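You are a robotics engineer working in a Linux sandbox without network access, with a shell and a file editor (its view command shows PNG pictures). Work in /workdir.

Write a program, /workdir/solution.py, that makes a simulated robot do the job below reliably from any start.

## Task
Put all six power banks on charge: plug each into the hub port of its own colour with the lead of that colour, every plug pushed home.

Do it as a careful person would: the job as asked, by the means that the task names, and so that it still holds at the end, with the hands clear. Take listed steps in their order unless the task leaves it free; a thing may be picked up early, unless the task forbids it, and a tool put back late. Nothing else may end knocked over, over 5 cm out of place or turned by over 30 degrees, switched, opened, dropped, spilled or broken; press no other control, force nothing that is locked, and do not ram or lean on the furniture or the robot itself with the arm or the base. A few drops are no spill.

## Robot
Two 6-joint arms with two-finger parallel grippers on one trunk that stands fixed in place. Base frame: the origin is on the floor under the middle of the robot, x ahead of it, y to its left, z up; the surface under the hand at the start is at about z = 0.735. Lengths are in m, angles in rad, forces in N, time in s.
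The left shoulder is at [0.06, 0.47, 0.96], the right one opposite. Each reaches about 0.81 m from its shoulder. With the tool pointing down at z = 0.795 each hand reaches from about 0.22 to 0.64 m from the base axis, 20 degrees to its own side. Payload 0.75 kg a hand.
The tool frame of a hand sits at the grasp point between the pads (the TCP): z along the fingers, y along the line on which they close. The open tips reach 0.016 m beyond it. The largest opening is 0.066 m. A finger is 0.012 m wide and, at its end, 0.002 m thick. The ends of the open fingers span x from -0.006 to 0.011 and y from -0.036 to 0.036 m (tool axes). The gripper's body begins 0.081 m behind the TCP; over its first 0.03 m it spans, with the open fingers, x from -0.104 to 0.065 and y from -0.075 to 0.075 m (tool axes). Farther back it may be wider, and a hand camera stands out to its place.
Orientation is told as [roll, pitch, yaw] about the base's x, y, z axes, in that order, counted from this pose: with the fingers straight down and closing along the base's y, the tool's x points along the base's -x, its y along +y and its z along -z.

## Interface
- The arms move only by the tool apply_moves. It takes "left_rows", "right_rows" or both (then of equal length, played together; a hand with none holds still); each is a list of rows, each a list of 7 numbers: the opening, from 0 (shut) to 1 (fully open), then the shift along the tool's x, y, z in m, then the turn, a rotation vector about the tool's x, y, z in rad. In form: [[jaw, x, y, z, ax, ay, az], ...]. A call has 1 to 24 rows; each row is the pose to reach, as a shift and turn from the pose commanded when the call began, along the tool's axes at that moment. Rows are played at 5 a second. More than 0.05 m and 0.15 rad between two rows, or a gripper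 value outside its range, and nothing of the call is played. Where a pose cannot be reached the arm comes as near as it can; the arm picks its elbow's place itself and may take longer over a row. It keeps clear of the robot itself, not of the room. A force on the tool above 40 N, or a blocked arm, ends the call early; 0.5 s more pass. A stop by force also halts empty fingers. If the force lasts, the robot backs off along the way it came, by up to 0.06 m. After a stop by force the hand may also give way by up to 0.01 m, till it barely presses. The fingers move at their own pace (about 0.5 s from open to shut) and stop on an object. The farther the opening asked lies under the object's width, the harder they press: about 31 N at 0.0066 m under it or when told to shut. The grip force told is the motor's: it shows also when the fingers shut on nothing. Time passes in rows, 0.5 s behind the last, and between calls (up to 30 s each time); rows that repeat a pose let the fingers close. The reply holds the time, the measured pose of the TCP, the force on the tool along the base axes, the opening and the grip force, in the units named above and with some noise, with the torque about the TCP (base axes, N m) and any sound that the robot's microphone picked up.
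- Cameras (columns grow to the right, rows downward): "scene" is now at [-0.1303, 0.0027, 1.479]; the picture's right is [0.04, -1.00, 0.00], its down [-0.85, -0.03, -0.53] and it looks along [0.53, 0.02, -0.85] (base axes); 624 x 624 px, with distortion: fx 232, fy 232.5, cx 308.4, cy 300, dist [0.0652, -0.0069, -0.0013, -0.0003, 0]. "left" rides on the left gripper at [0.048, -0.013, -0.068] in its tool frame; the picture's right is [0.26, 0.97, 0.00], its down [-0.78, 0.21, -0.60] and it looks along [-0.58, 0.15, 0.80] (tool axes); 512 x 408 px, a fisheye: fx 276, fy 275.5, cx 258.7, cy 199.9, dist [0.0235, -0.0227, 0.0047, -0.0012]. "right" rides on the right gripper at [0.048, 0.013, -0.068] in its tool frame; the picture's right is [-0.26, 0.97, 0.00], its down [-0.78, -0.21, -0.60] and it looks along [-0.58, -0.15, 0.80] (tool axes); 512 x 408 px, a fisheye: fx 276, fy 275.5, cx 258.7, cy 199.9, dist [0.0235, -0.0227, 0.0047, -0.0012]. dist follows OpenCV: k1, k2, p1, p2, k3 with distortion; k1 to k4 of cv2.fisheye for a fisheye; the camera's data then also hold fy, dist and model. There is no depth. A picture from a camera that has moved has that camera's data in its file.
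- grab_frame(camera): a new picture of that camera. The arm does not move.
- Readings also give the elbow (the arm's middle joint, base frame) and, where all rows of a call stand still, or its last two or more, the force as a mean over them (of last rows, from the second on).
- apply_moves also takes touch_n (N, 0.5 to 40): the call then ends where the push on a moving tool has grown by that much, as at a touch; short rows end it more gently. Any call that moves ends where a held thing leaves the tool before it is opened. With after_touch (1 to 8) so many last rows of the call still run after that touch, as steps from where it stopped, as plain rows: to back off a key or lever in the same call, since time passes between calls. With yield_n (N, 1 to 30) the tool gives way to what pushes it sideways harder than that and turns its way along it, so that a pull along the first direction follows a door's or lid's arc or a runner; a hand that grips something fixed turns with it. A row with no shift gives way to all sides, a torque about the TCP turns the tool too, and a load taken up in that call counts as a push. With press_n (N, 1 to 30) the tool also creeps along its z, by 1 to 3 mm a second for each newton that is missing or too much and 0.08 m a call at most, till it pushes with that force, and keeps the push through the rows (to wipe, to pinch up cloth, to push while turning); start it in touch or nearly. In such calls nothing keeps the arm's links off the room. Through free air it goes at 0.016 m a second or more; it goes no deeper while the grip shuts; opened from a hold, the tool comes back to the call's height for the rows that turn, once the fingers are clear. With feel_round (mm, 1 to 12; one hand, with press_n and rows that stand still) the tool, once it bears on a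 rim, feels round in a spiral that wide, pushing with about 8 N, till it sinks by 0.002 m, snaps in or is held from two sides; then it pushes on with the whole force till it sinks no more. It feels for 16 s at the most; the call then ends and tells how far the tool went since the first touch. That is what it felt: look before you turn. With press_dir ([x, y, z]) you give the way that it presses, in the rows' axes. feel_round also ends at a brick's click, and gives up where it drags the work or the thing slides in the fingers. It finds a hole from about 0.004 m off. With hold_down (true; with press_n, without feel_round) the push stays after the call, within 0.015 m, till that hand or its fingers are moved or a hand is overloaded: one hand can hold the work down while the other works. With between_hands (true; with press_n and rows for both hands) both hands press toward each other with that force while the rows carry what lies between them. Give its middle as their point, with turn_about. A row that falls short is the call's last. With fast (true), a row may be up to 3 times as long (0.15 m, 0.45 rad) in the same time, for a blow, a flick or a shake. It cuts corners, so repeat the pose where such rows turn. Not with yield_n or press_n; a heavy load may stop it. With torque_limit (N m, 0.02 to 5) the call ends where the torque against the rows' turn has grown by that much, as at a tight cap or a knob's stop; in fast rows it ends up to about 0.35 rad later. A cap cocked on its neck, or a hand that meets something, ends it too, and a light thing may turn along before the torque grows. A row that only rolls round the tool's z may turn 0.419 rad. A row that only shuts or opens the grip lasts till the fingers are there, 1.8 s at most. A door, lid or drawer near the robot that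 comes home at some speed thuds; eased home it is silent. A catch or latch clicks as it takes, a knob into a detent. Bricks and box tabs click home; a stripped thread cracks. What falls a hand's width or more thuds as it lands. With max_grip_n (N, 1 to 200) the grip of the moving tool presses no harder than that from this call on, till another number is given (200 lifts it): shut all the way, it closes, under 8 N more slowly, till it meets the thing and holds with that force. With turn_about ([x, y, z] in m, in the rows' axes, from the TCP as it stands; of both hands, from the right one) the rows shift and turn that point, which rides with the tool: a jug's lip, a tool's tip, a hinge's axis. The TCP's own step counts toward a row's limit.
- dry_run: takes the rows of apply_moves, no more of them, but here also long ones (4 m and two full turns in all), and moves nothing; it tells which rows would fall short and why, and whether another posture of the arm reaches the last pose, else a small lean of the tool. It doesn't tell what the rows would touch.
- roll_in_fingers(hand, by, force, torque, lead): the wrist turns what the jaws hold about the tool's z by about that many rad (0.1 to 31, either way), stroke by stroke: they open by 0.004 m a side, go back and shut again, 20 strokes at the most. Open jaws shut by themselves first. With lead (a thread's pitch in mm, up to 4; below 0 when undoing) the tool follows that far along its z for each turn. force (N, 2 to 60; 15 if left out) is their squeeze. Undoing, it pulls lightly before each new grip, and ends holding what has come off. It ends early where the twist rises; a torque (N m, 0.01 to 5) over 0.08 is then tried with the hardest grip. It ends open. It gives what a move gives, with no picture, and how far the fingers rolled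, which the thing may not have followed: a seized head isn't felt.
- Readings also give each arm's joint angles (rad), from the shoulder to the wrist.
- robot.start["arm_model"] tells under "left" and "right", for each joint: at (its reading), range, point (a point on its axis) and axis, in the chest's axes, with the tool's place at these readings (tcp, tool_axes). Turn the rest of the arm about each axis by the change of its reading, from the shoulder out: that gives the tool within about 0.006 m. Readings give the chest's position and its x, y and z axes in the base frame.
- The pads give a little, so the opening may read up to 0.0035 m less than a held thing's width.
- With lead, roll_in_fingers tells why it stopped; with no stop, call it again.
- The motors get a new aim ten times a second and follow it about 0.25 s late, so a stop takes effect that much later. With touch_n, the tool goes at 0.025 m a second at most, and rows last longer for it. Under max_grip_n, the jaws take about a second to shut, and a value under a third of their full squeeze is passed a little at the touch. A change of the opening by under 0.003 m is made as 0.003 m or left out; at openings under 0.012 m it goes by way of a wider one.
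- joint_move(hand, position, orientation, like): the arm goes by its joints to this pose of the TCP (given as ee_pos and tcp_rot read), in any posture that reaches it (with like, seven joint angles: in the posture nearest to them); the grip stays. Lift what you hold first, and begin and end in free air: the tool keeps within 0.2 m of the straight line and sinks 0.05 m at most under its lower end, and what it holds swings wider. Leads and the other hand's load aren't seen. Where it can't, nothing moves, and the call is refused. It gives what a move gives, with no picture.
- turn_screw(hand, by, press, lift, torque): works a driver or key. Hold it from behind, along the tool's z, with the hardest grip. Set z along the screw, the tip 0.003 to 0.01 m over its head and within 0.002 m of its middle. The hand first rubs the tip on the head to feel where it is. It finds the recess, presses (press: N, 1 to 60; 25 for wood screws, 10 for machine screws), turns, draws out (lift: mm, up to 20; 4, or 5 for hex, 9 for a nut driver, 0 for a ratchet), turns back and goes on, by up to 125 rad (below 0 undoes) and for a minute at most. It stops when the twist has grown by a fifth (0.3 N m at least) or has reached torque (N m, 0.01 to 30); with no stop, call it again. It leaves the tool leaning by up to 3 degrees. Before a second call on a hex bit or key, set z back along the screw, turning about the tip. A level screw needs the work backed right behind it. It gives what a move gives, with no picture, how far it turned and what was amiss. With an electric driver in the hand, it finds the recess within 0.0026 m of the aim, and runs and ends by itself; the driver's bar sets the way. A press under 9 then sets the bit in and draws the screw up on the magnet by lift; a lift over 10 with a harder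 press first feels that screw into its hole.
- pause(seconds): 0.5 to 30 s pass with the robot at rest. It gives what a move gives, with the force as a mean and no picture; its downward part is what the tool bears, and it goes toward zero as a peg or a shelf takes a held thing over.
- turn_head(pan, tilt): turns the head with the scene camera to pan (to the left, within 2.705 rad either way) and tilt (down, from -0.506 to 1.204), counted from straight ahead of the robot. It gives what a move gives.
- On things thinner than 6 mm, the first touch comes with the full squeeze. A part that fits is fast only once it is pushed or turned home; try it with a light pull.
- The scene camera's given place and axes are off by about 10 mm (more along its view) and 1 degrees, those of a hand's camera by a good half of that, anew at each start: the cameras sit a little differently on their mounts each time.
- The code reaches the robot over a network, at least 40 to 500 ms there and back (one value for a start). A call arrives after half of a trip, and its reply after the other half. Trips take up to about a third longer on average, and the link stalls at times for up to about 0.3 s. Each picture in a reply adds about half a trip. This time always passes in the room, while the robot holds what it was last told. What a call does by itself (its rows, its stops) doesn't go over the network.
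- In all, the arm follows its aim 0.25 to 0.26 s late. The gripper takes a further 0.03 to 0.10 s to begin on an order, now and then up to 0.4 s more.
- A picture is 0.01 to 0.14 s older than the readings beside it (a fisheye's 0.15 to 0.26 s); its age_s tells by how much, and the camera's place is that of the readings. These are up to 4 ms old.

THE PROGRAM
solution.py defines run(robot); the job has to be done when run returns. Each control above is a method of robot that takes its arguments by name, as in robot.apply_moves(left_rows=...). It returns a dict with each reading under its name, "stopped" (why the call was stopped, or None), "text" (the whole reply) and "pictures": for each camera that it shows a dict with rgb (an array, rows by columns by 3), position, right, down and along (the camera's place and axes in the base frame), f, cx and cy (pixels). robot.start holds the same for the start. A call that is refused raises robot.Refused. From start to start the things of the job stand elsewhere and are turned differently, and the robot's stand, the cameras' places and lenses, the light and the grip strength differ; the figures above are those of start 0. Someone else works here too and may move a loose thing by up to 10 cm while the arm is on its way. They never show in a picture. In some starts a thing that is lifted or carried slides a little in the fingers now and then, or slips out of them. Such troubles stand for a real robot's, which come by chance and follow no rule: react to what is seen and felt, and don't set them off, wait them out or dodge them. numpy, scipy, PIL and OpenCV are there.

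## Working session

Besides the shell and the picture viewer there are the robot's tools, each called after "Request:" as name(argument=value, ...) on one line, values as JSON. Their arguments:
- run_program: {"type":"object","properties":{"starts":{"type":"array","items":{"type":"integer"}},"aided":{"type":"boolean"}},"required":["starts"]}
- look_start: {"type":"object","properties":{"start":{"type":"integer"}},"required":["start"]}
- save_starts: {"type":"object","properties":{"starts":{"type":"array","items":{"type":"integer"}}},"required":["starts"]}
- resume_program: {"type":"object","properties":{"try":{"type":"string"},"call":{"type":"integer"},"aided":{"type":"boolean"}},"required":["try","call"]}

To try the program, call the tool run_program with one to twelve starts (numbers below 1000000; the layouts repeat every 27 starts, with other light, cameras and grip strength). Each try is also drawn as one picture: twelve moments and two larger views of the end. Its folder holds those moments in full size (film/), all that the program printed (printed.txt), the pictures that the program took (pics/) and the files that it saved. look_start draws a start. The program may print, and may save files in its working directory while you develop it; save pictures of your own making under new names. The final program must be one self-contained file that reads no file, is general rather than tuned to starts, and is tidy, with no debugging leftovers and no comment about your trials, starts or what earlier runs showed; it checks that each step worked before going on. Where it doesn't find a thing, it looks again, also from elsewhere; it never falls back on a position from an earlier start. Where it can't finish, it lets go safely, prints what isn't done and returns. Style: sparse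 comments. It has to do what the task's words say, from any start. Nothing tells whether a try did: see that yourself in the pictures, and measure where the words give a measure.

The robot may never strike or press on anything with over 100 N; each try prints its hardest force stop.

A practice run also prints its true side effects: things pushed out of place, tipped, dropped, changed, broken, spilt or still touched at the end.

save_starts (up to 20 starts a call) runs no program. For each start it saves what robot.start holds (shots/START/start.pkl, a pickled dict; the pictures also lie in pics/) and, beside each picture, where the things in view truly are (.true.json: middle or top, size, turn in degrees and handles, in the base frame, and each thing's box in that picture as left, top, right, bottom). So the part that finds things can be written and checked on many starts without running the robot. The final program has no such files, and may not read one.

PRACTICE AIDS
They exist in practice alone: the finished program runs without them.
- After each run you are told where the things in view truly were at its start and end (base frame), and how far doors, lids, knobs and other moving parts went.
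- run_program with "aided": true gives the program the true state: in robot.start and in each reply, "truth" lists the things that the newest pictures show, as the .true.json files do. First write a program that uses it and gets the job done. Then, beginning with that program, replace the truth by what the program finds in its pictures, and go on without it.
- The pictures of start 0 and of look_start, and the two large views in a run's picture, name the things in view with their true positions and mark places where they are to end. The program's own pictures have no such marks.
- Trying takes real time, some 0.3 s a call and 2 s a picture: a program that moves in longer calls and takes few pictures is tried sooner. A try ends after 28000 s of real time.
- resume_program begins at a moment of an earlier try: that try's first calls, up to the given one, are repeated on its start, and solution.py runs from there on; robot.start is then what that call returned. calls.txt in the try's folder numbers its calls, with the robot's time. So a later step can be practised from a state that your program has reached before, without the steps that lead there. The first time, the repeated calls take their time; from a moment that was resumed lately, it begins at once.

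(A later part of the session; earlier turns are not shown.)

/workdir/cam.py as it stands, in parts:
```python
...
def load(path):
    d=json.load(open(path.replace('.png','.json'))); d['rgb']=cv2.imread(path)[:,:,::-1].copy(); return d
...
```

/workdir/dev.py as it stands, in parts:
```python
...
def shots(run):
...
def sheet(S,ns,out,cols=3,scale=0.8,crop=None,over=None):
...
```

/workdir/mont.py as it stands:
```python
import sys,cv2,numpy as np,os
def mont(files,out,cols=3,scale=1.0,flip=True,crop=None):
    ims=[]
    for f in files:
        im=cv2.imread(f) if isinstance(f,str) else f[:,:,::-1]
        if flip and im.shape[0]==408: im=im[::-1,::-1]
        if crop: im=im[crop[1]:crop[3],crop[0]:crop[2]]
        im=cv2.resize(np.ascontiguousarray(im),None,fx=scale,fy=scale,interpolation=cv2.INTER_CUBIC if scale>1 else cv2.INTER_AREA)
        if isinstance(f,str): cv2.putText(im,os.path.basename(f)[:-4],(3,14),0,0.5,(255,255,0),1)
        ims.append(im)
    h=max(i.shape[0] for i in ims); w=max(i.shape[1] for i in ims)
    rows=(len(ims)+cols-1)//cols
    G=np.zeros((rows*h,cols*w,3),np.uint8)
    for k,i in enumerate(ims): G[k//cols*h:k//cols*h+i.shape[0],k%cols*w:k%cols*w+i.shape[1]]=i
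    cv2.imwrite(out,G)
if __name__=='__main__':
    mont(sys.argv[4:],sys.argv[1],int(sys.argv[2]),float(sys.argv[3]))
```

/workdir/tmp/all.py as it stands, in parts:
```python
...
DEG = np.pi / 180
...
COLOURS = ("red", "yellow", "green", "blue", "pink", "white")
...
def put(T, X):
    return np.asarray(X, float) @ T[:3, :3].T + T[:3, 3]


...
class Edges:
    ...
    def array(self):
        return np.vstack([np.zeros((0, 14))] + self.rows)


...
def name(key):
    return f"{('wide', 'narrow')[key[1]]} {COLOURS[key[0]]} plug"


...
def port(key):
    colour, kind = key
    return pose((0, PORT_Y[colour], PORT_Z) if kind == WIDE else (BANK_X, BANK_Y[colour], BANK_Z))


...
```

View /workdir/tmp/a.png

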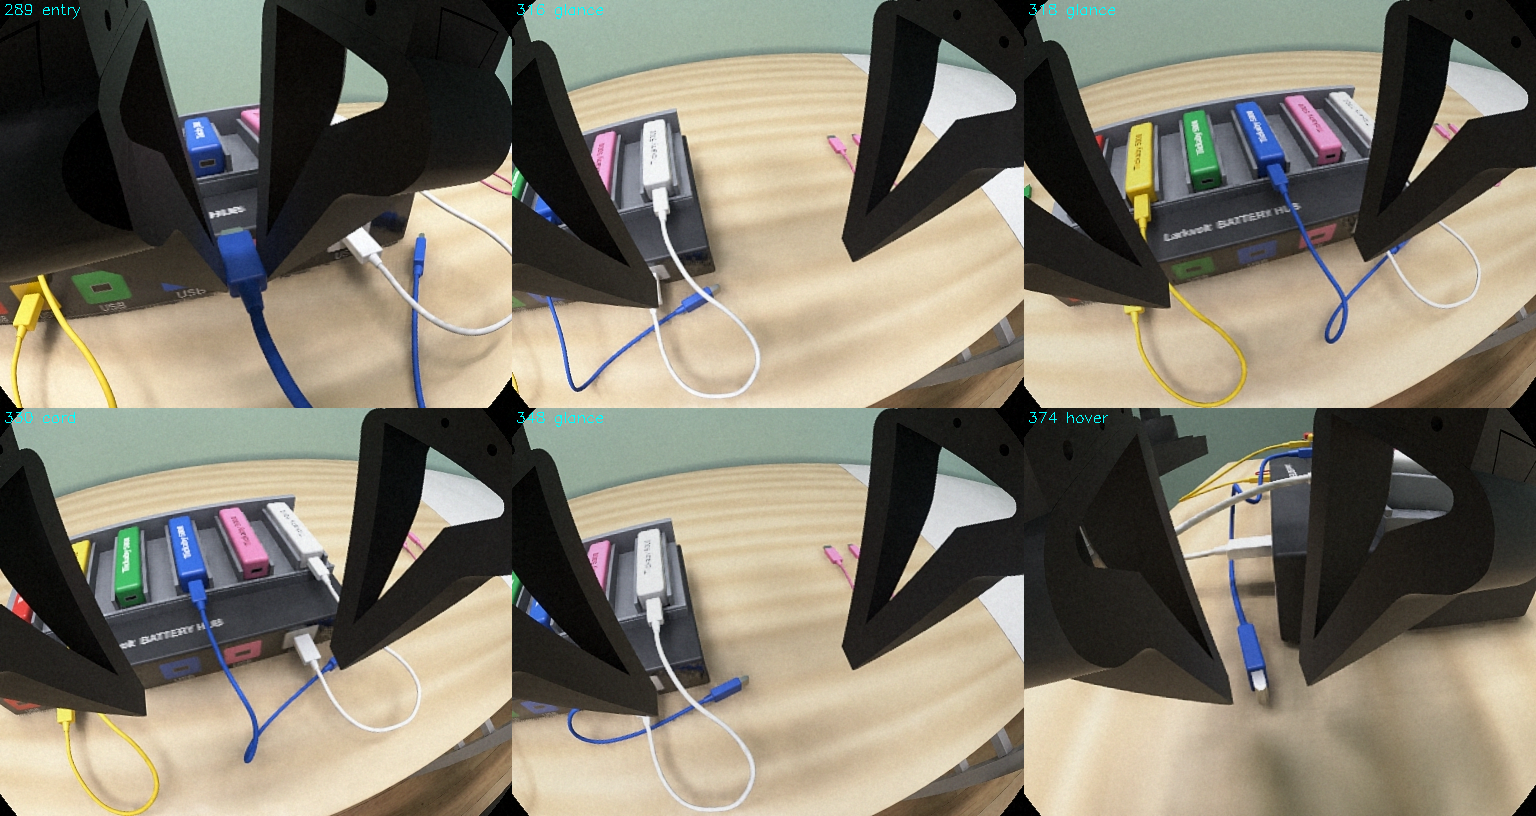

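```bash
cd /workdir; cat t_plan.py | head -40; ls shots | head -40; ls shots/7 shots/7/pics; python3 -c "
import json;d=json.load(open('shots/7/pics/000_scene.true.json'));print(d if len(str(d))<3000 else str(d)[:3000])"; python3 -c "import matplotlib; print(matplotlib.__version__)"
```

```text
from dev import *
import time
class Rb: start=pickle.load(open('shots/0/start.pkl','rb'))
info=pickle.load(open('tmp/lay.pkl','rb'))
job=Job(Rb)
for s,(S,names) in info.items():
    job.station=S; job.edge=min(.27,S[0,3]-.17); job.seen={}; out=[]; t0=time.time()
    for key in KEYS:
        t=names.get(name(key))
        if t: job.seen[key]=Sighting(flat(*t['centre'],(t['yaw']+90)*DEG)@pose(((BODY[key[1]][0]+BOOT[0]-BLADE[key[1]][0])/2,0,0)),1,0)
    for key in job.seen:
        if key[1]!=(key[0]<3): continue
        p=job.plan(key)
        out.append(COLOURS[key[0]][0]+':'+('NONE' if p is None else '%s%s %.2f c%.1f'%(p.arm.hand[0].upper(),'' if p.docks else '*',p.tilt,p.cost)))
    print(s,' | '.join(out),'%.1fs'%(time.time()-t0))
0
1
10
11
12
13
14
15
16
17
18
19
2
20
21
22
23
24
25
26
27
28
29
3
30
31
32
33
34
35
36
37
38
39
4
5
6
7
8
9
shots/7:
pics
start.pkl

shots/7/pics:
000_left.json
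000_left.png
000_left.true.json
000_right.json
000_right.png
000_right.true.json
000_scene.json
000_scene.png
000_scene.true.json
{'time_s': 0.0, 'things': [{'name': 'short red lead', 'centre': [0.412, 0.268, 0.737], 'corners': [[0.358, 0.275, 0.737], [0.364, 0.245, 0.737], [0.485, 0.27, 0.739], [0.46, 0.301, 0.739]], 'top_z': 0.739, 'box': [201, 341, 216, 375]}, {'name': 'wide red plug', 'centre': [0.478, 0.313, 0.739], 'size': [0.016, 0.008, 0.045], 'yaw': -58.0, 'tilt': 90, 'foot_top_z': [0.735, 0.743], 'box': [195, 339, 203, 349]}, {'name': 'narrow red plug', 'centre': [0.5, 0.279, 0.739], 'size': [0.012, 0.008, 0.038], 'yaw': -58.0, 'tilt': 90, 'foot_top_z': [0.735, 0.743], 'box': [207, 335, 212, 342]}, {'name': 'short yellow lead', 'centre': [0.339, 0.163, 0.737], 'corners': [[0.291, 0.148, 0.737], [0.311, 0.121, 0.737], [0.404, 0.186, 0.739], [0.377, 0.216, 0.739]], 'top_z': 0.739, 'box': [223, 358, 252, 390]}, {'name': 'wide yellow plug', 'centre': [0.394, 0.229, 0.739], 'size': [0.016, 0.008, 0.045], 'yaw': -53.0, 'tilt': 90, 'foot_top_z': [0.735, 0.743], 'box': [215, 357, 224, 367]}, {'name': 'narrow yellow plug', 'centre': [0.419, 0.197, 0.739], 'size': [0.012, 0.008, 0.038], 'yaw': -53.0, 'tilt': 90, 'foot_top_z': [0.735, 0.743], 'box': [226, 351, 234, 359]}, {'name': 'short green lead', 'centre': [0.495, 0.264, 0.74], 'corners': [[0.449, 0.284, 0.743], [0.453, 0.244, 0.739], [0.564, 0.247, 0.739], [0.547, 0.284, 0.739]], 'top_z': 0.744, 'box': [202, 324, 223, 352]}, {'name': 'wide green plug', 'centre': [0.567, 0.291, 0.739], 'size': [0.016, 0.008, 0.045], 'yaw': -71.0, 'tilt': 90, 'foot_top_z': [0.735, 0.743], 'box': [207, 320, 212, 330]}, {'name': 'narrow green plug', 'centre': [0.581, 0.253, 0.739], 'size': [0.012, 0.008, 0.038], 'yaw': -71.0, 'tilt': 90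, 'foot_top_z': [0.735, 0.743], 'box': [218, 318, 223, 325]}, {'name': 'short blue lead', 'centre': [0.5, -0.295, 0.737], 'corners': [[0.454, -0.275, 0.737], [0.456, -0.314, 0.737], [0.564, -0.318, 0.739], [0.563, -0.278, 0.739]], 'top_z': 0.739, 'box': [353, 313, 371, 337]}, {'name': 'wide blue plug', 'centre': [0.584, -0.279, 0.739], 'size': [0.016, 0.008, 0.045], 'yaw': -94.0, 'tilt': 90, 'foot_top_z': [0.735, 0.743], 'box': [351, 306, 356, 314]}, {'name': 'narrow blue plug', 'centre': [0.582, -0.319, 0.739], 'size': [0.012, 0.008, 0.038], 'yaw': -94.0, 'tilt': 90, 'foot_top_z': [0.735, 0.743], 'box': [361, 306, 365, 313]}, {'name': 'short pink lead', 'centre': [0.47, -0.451, 0.737], 'corners': [[0.423, -0.436, 0.737], [0.429, -0.474, 0.737], [0.536, -0.469, 0.739], [0.531, -0.429, 0.739]], 'top_z': 0.739, 'box': [393, 315, 416, 340]}, {'name': 'wide pink plug', 'centre': [0.553, -0.429, 0.739], 'size': [0.016, 0.008, 0.045], 'yaw': -89.0, 'tilt': 90, 'foot_top_z': [0.735, 0.743], 'box': [388, 309, 395, 317]}, {'name': 'narrow pink plug', 'centre': [0.554, -0.469, 0.739], 'size': [0.012, 0.008, 0.038], 'yaw': -89.0, 'tilt': 90, 'foot_top_z': [0.735, 0.743], 'box': [398, 309, 404, 316]}, {'name': 'short white lead', 'centre': [0.301, -0.346, 0.737], 'corners': [[0.253, -0.359, 0.737], [0.271, -0.386, 0.737]Traceback (most recent call last):
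  File "<string>", line 1, in <module>
    import matplotlib; print(matplotlib.__version__)
    ^^^^^^^^^^^^^^^^^
ModuleNotFoundError: No module named 'matplotlib'
```

```bash
cd /workdir; cat > t_lay.py <<'E'
from dev import *
info=pickle.load(open('tmp/lay.pkl','rb'))
COL=[(230,30,30),(220,190,0),(20,160,50),(30,70,230),(240,110,180),(90,90,90)]
ims=[]
for s in range(27):
    S,names=info[s]; k=350
    im=np.full((190,400,3),255,np.uint8)
    px=lambda p:(int(200-p[1]*k),int(190-(p[0]-0.17)*k))
    cv2.polylines(im,[np.array([px(put(S,c)) for c in ((0,-.185,0),(0,.185,0),(.16,.185,0),(.16,-.185,0))])],True,(0,0,0),1)
    for c in range(6):
        cv2.circle(im,px(put(S,port((c,0))[:3,3])),3,COL[c],-1)
        P=[names.get(name((c,kd))) for kd in (0,1)]; L=names.get('short %s lead'%COLOURS[c])
        for t in P:
            if t:
                a=(t['yaw']+90)*DEG; d=np.array([np.cos(a),np.sin(a),0]); ce=np.array(t['centre'])
                cv2.line(im,px(ce+0.02*d),px(ce-0.02*d),COL[c],4); cv2.line(im,px(ce),px(ce-0.14*d),COL[c],1)
        if not any(P) and L: cv2.circle(im,px(L['centre']),6,COL[c],1)
    cv2.putText(im,str(s),(3,14),0,0.5,(0,0,0),1); cv2.rectangle(im,(0,0),(399,189),(200,200,200),1); ims.append(im)
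mont(ims,'tmp/a.png',4,1,flip=False)
E
python3 t_lay.py
```

```text
(no output)
```

View /workdir/tmp/a.png

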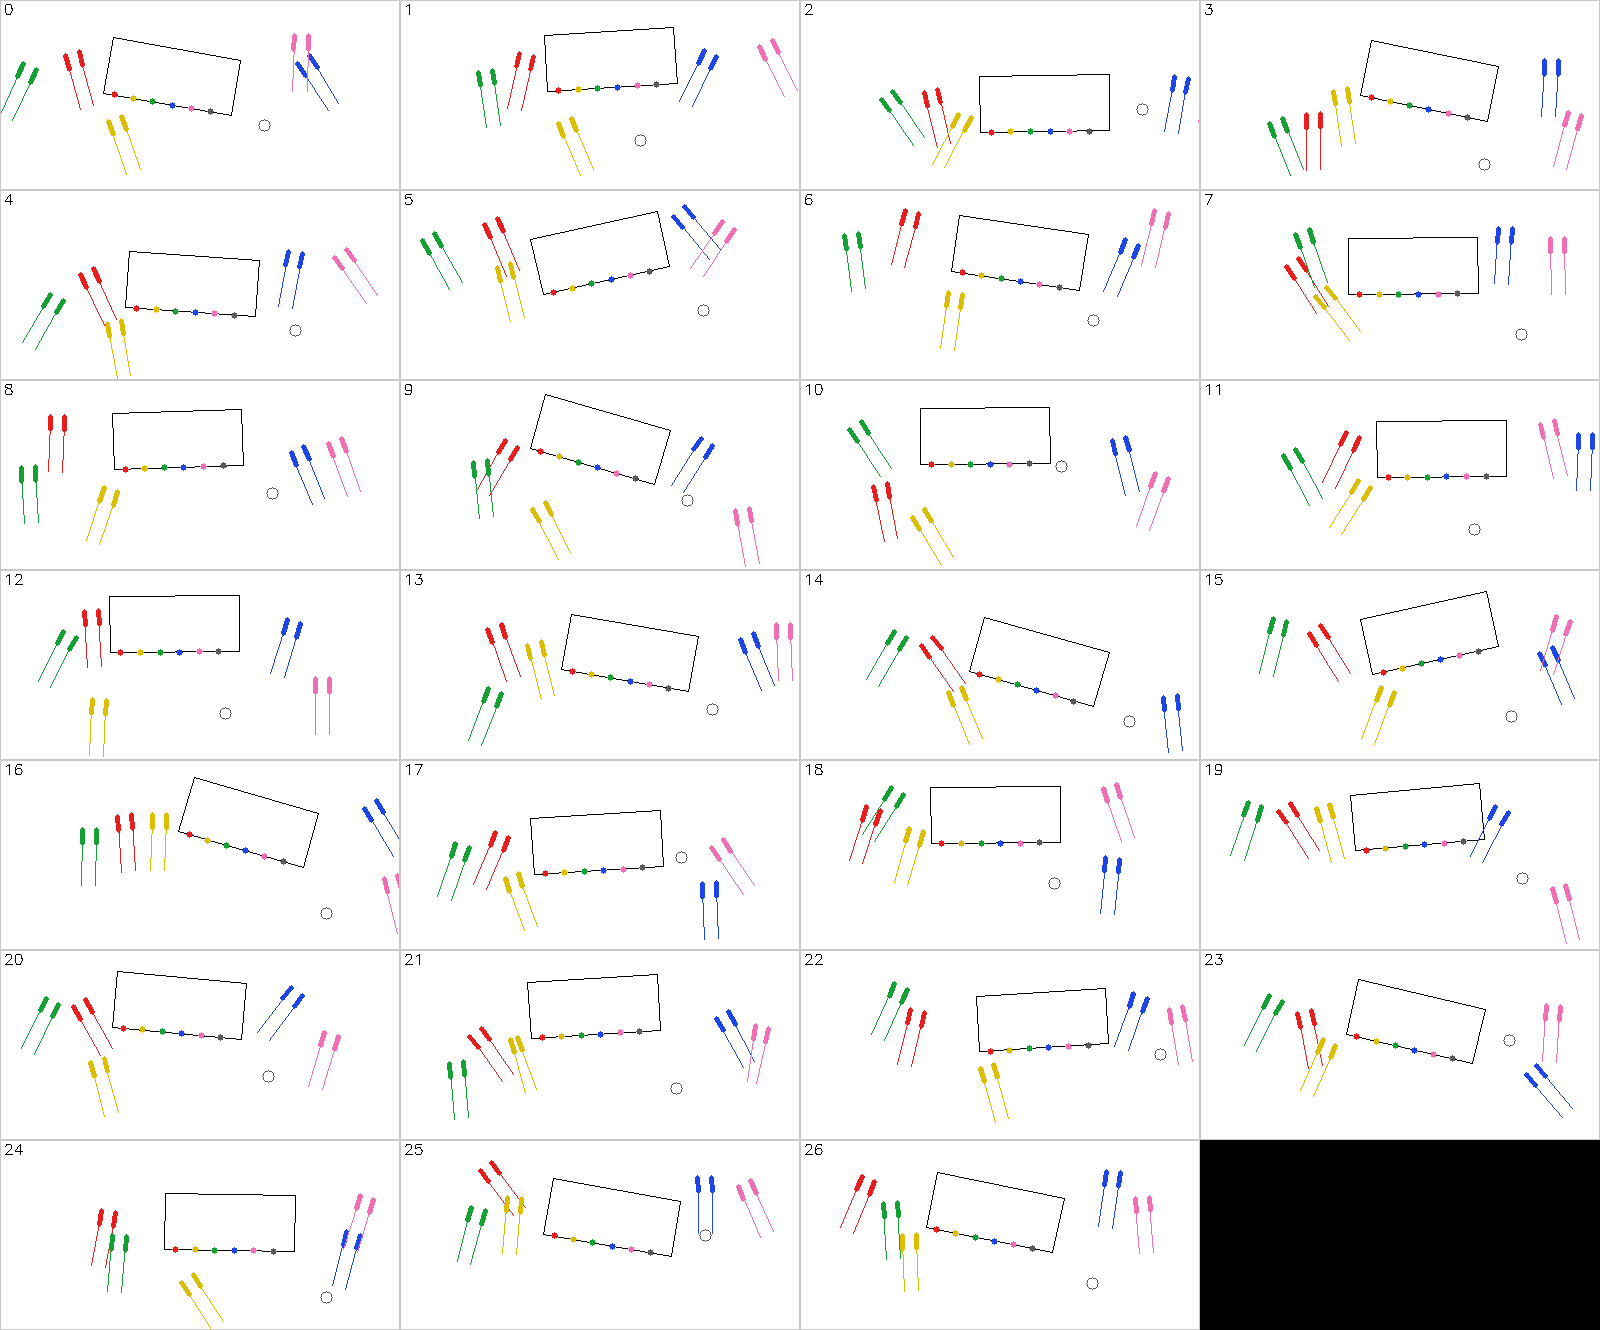

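```bash
cd /workdir; grep -v "^\[[0-9]*\]  al\|push" runs/025_start7/printed.txt | sed -n '/\[395\]/,/\[527\]/p' | cut -c1-200 | grep -v "^$" | head -50; python3 - <<'E'
from dev import *
S=shots('025_start7')
print([(n,S[n]['tag']) for n in S if 405<n<530 and S[n]['tag'] in('entry','glance','hover','tugged')])
E
```

```text
[395]   saw wide red plug 0.97 [492.5 316.9] 35
   saw narrow red plug 0.99 [514.8 281.7] 30
PLAN narrow red plug cost 0.00 left 0.45 False dock from [130.6 324.6   4. ] [ 0.  0. 27.]
[397] mid 0.97 56 [514.1 286.  738.1] [ 1.  -0.5 32.9]
[399] near 0.88 50 [514.2 286.7 738.2] [ 0.9 -0.6 33. ] 0.7
 down [-0.7 -2.1  1.4] [-4.1  1.7  9. ]
[404] open 0.83 44 [-16.8   1.2  24.2] [   1.2 -155.1    0.3] width 0.011 29.5
 carried [-4.   9.4  1.6] 0.011
[409]  entry p 33 0.94 s 147 0.97 hold [-17.2   0.   23.8] 26.8 tip [-88.1   1.4   4.1] [0.6 2.  0.2]
[412]  brace right [ 90.  -42.   86.4] [-38.3 150.    8.8] [ 2.2 -0.8  2.7] [ 0.8  0.1 29.7]
[415]  down  p 32 0.91 s 163 0.91 hold [-17.3   0.1  23.5] 25.0 tip [-20.4   0.2  -1. ] [ 0.4 -1.7  0.4]
[434]  seat s 106 0.91 p 50 1.00 [-0.8  0.3 -0. ] [ 0.1 -0.   0. ]
HOME narrow red plug 434
[437][439]   saw wide red plug 0.50 [404.4 275. ] 60
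[441][443][445]   saw wide red plug 0.31 [395.7 149.3] 5
   saw wide red plug 0.34 [315.6 147.7] 175
[447][449][451][453]  cord from mate 47 [[0.028, 0.123, 0.073], [0.004, 0.129, 0.071], [-0.016, 0.141, 0.062], [-0.032, 0.156, 0.051], [-0.048, 0.169, 0.037], [-0.065, 0.181, 0.023], [-0.075, 0.2, 0.0
TUG wide red plug left 7 [-47.5 248.7  13.3] [-60.1 152.3   9.1] by [-38.6  10.4  16. ]
[455]  tug shift -0 width 0.0 [ 1.  -2.1  9. ] [ 2.6 -3.8 -5.9]
missed the red cord; trying again
[464]  seat s 91 0.95 p 51 1.00 [-0.9  0.4 -0. ] [-0.1  0.2  0.4]
[466][468]   saw wide red plug 0.51 [404.3 275.5] 65
[470][472]   saw wide red plug 0.36 [391.5 261.1] 65
[474]   saw wide red plug 0.32 [360.6 145.6] 180
   saw wide red plug 0.34 [316.6 147. ] 175
[476][478][480][482]  cord from mate 47 [[0.028, 0.123, 0.073], [0.004, 0.129, 0.07], [-0.017, 0.141, 0.062], [-0.032, 0.157, 0.05], [-0.047, 0.17, 0.035], [-0.066, 0.181, 0.025], [-0.076, 0.201, 0.01
TUG wide red plug left 7 [-46.9 249.5  13.3] [-55.3 154.    8.4] by [-38.6  10.4  16. ]
[484]  tug shift 1 width 0.0 [ 2.4 -1.4  7.5] [-0.7  0.6 -1.7]
missed the red cord; trying again
[493]  seat s 91 0.95 p 51 1.00 [-1.   0.5 -0. ] [0.  0.5 0.1]
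[495][497]   saw wide red plug 0.47 [402.2 274.8] 70
[499][501]   saw wide red plug 0.34 [390.5 256.2] 65
[503]   saw wide red plug 0.36 [317.3 162.7] 145
[505][507][509][511]  cord from mate 47 [[0.027, 0.128, 0.072], [0.003, 0.13, 0.066], [-0.017, 0.142, 0.059], [-0.033, 0.157, 0.047], [-0.047, 0.17, 0.032], [-0.066, 0.181, 0.021], [-0.076, 0.201, 0.0
TUG wide red plug left 9 [-52.1 241.9  13.3] [-58.1 153.    8.8] by [-40.   0.  16.]
[513]  tug shift 1 width 2.0 [ 1.3 -2.1  3.9] [-6.9  6.8 11.2]
[518]STEP wide red plug 520
[523]   saw wide red plug 0.99 [370.  251.6] 65
   saw wide red plug 0.24 [395.   53.3] -30
PLAN wide red plug cost 0.00 left 0.45 False dock from [-17.9 302.5   4. ] [ 0.   0.  62.4]
[525] mid 1.00 77 [368.2 257.8 736.4] [ 0.8  1.8 65. ]
[527] near 0.88 64 [368.1 257.8 737.2] [ 1.   2.4 65.2] 0.7
[(409, 'entry'), (437, 'glance'), (439, 'glance'), (441, 'glance'), (443, 'glance'), (445, 'glance'), (455, 'hover'), (466, 'glance'), (468, 'glance'), (470, 'glance'), (472, 'glance'), (474, 'glance'), (484, 'hover'), (495, 'glance'), (497, 'glance'), (499, 'glance'), (501, 'glance'), (503, 'glance'), (513, 'hover'), (518, 'tugged'), (523, 'glance')]
```

```bash
cd /workdir; python3 - <<'E'
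from dev import *
S=shots('025_start7')
sheet(S,[437,439,455,518],'tmp/a.png',4,0.8)
E
```

```text
(no output)
```

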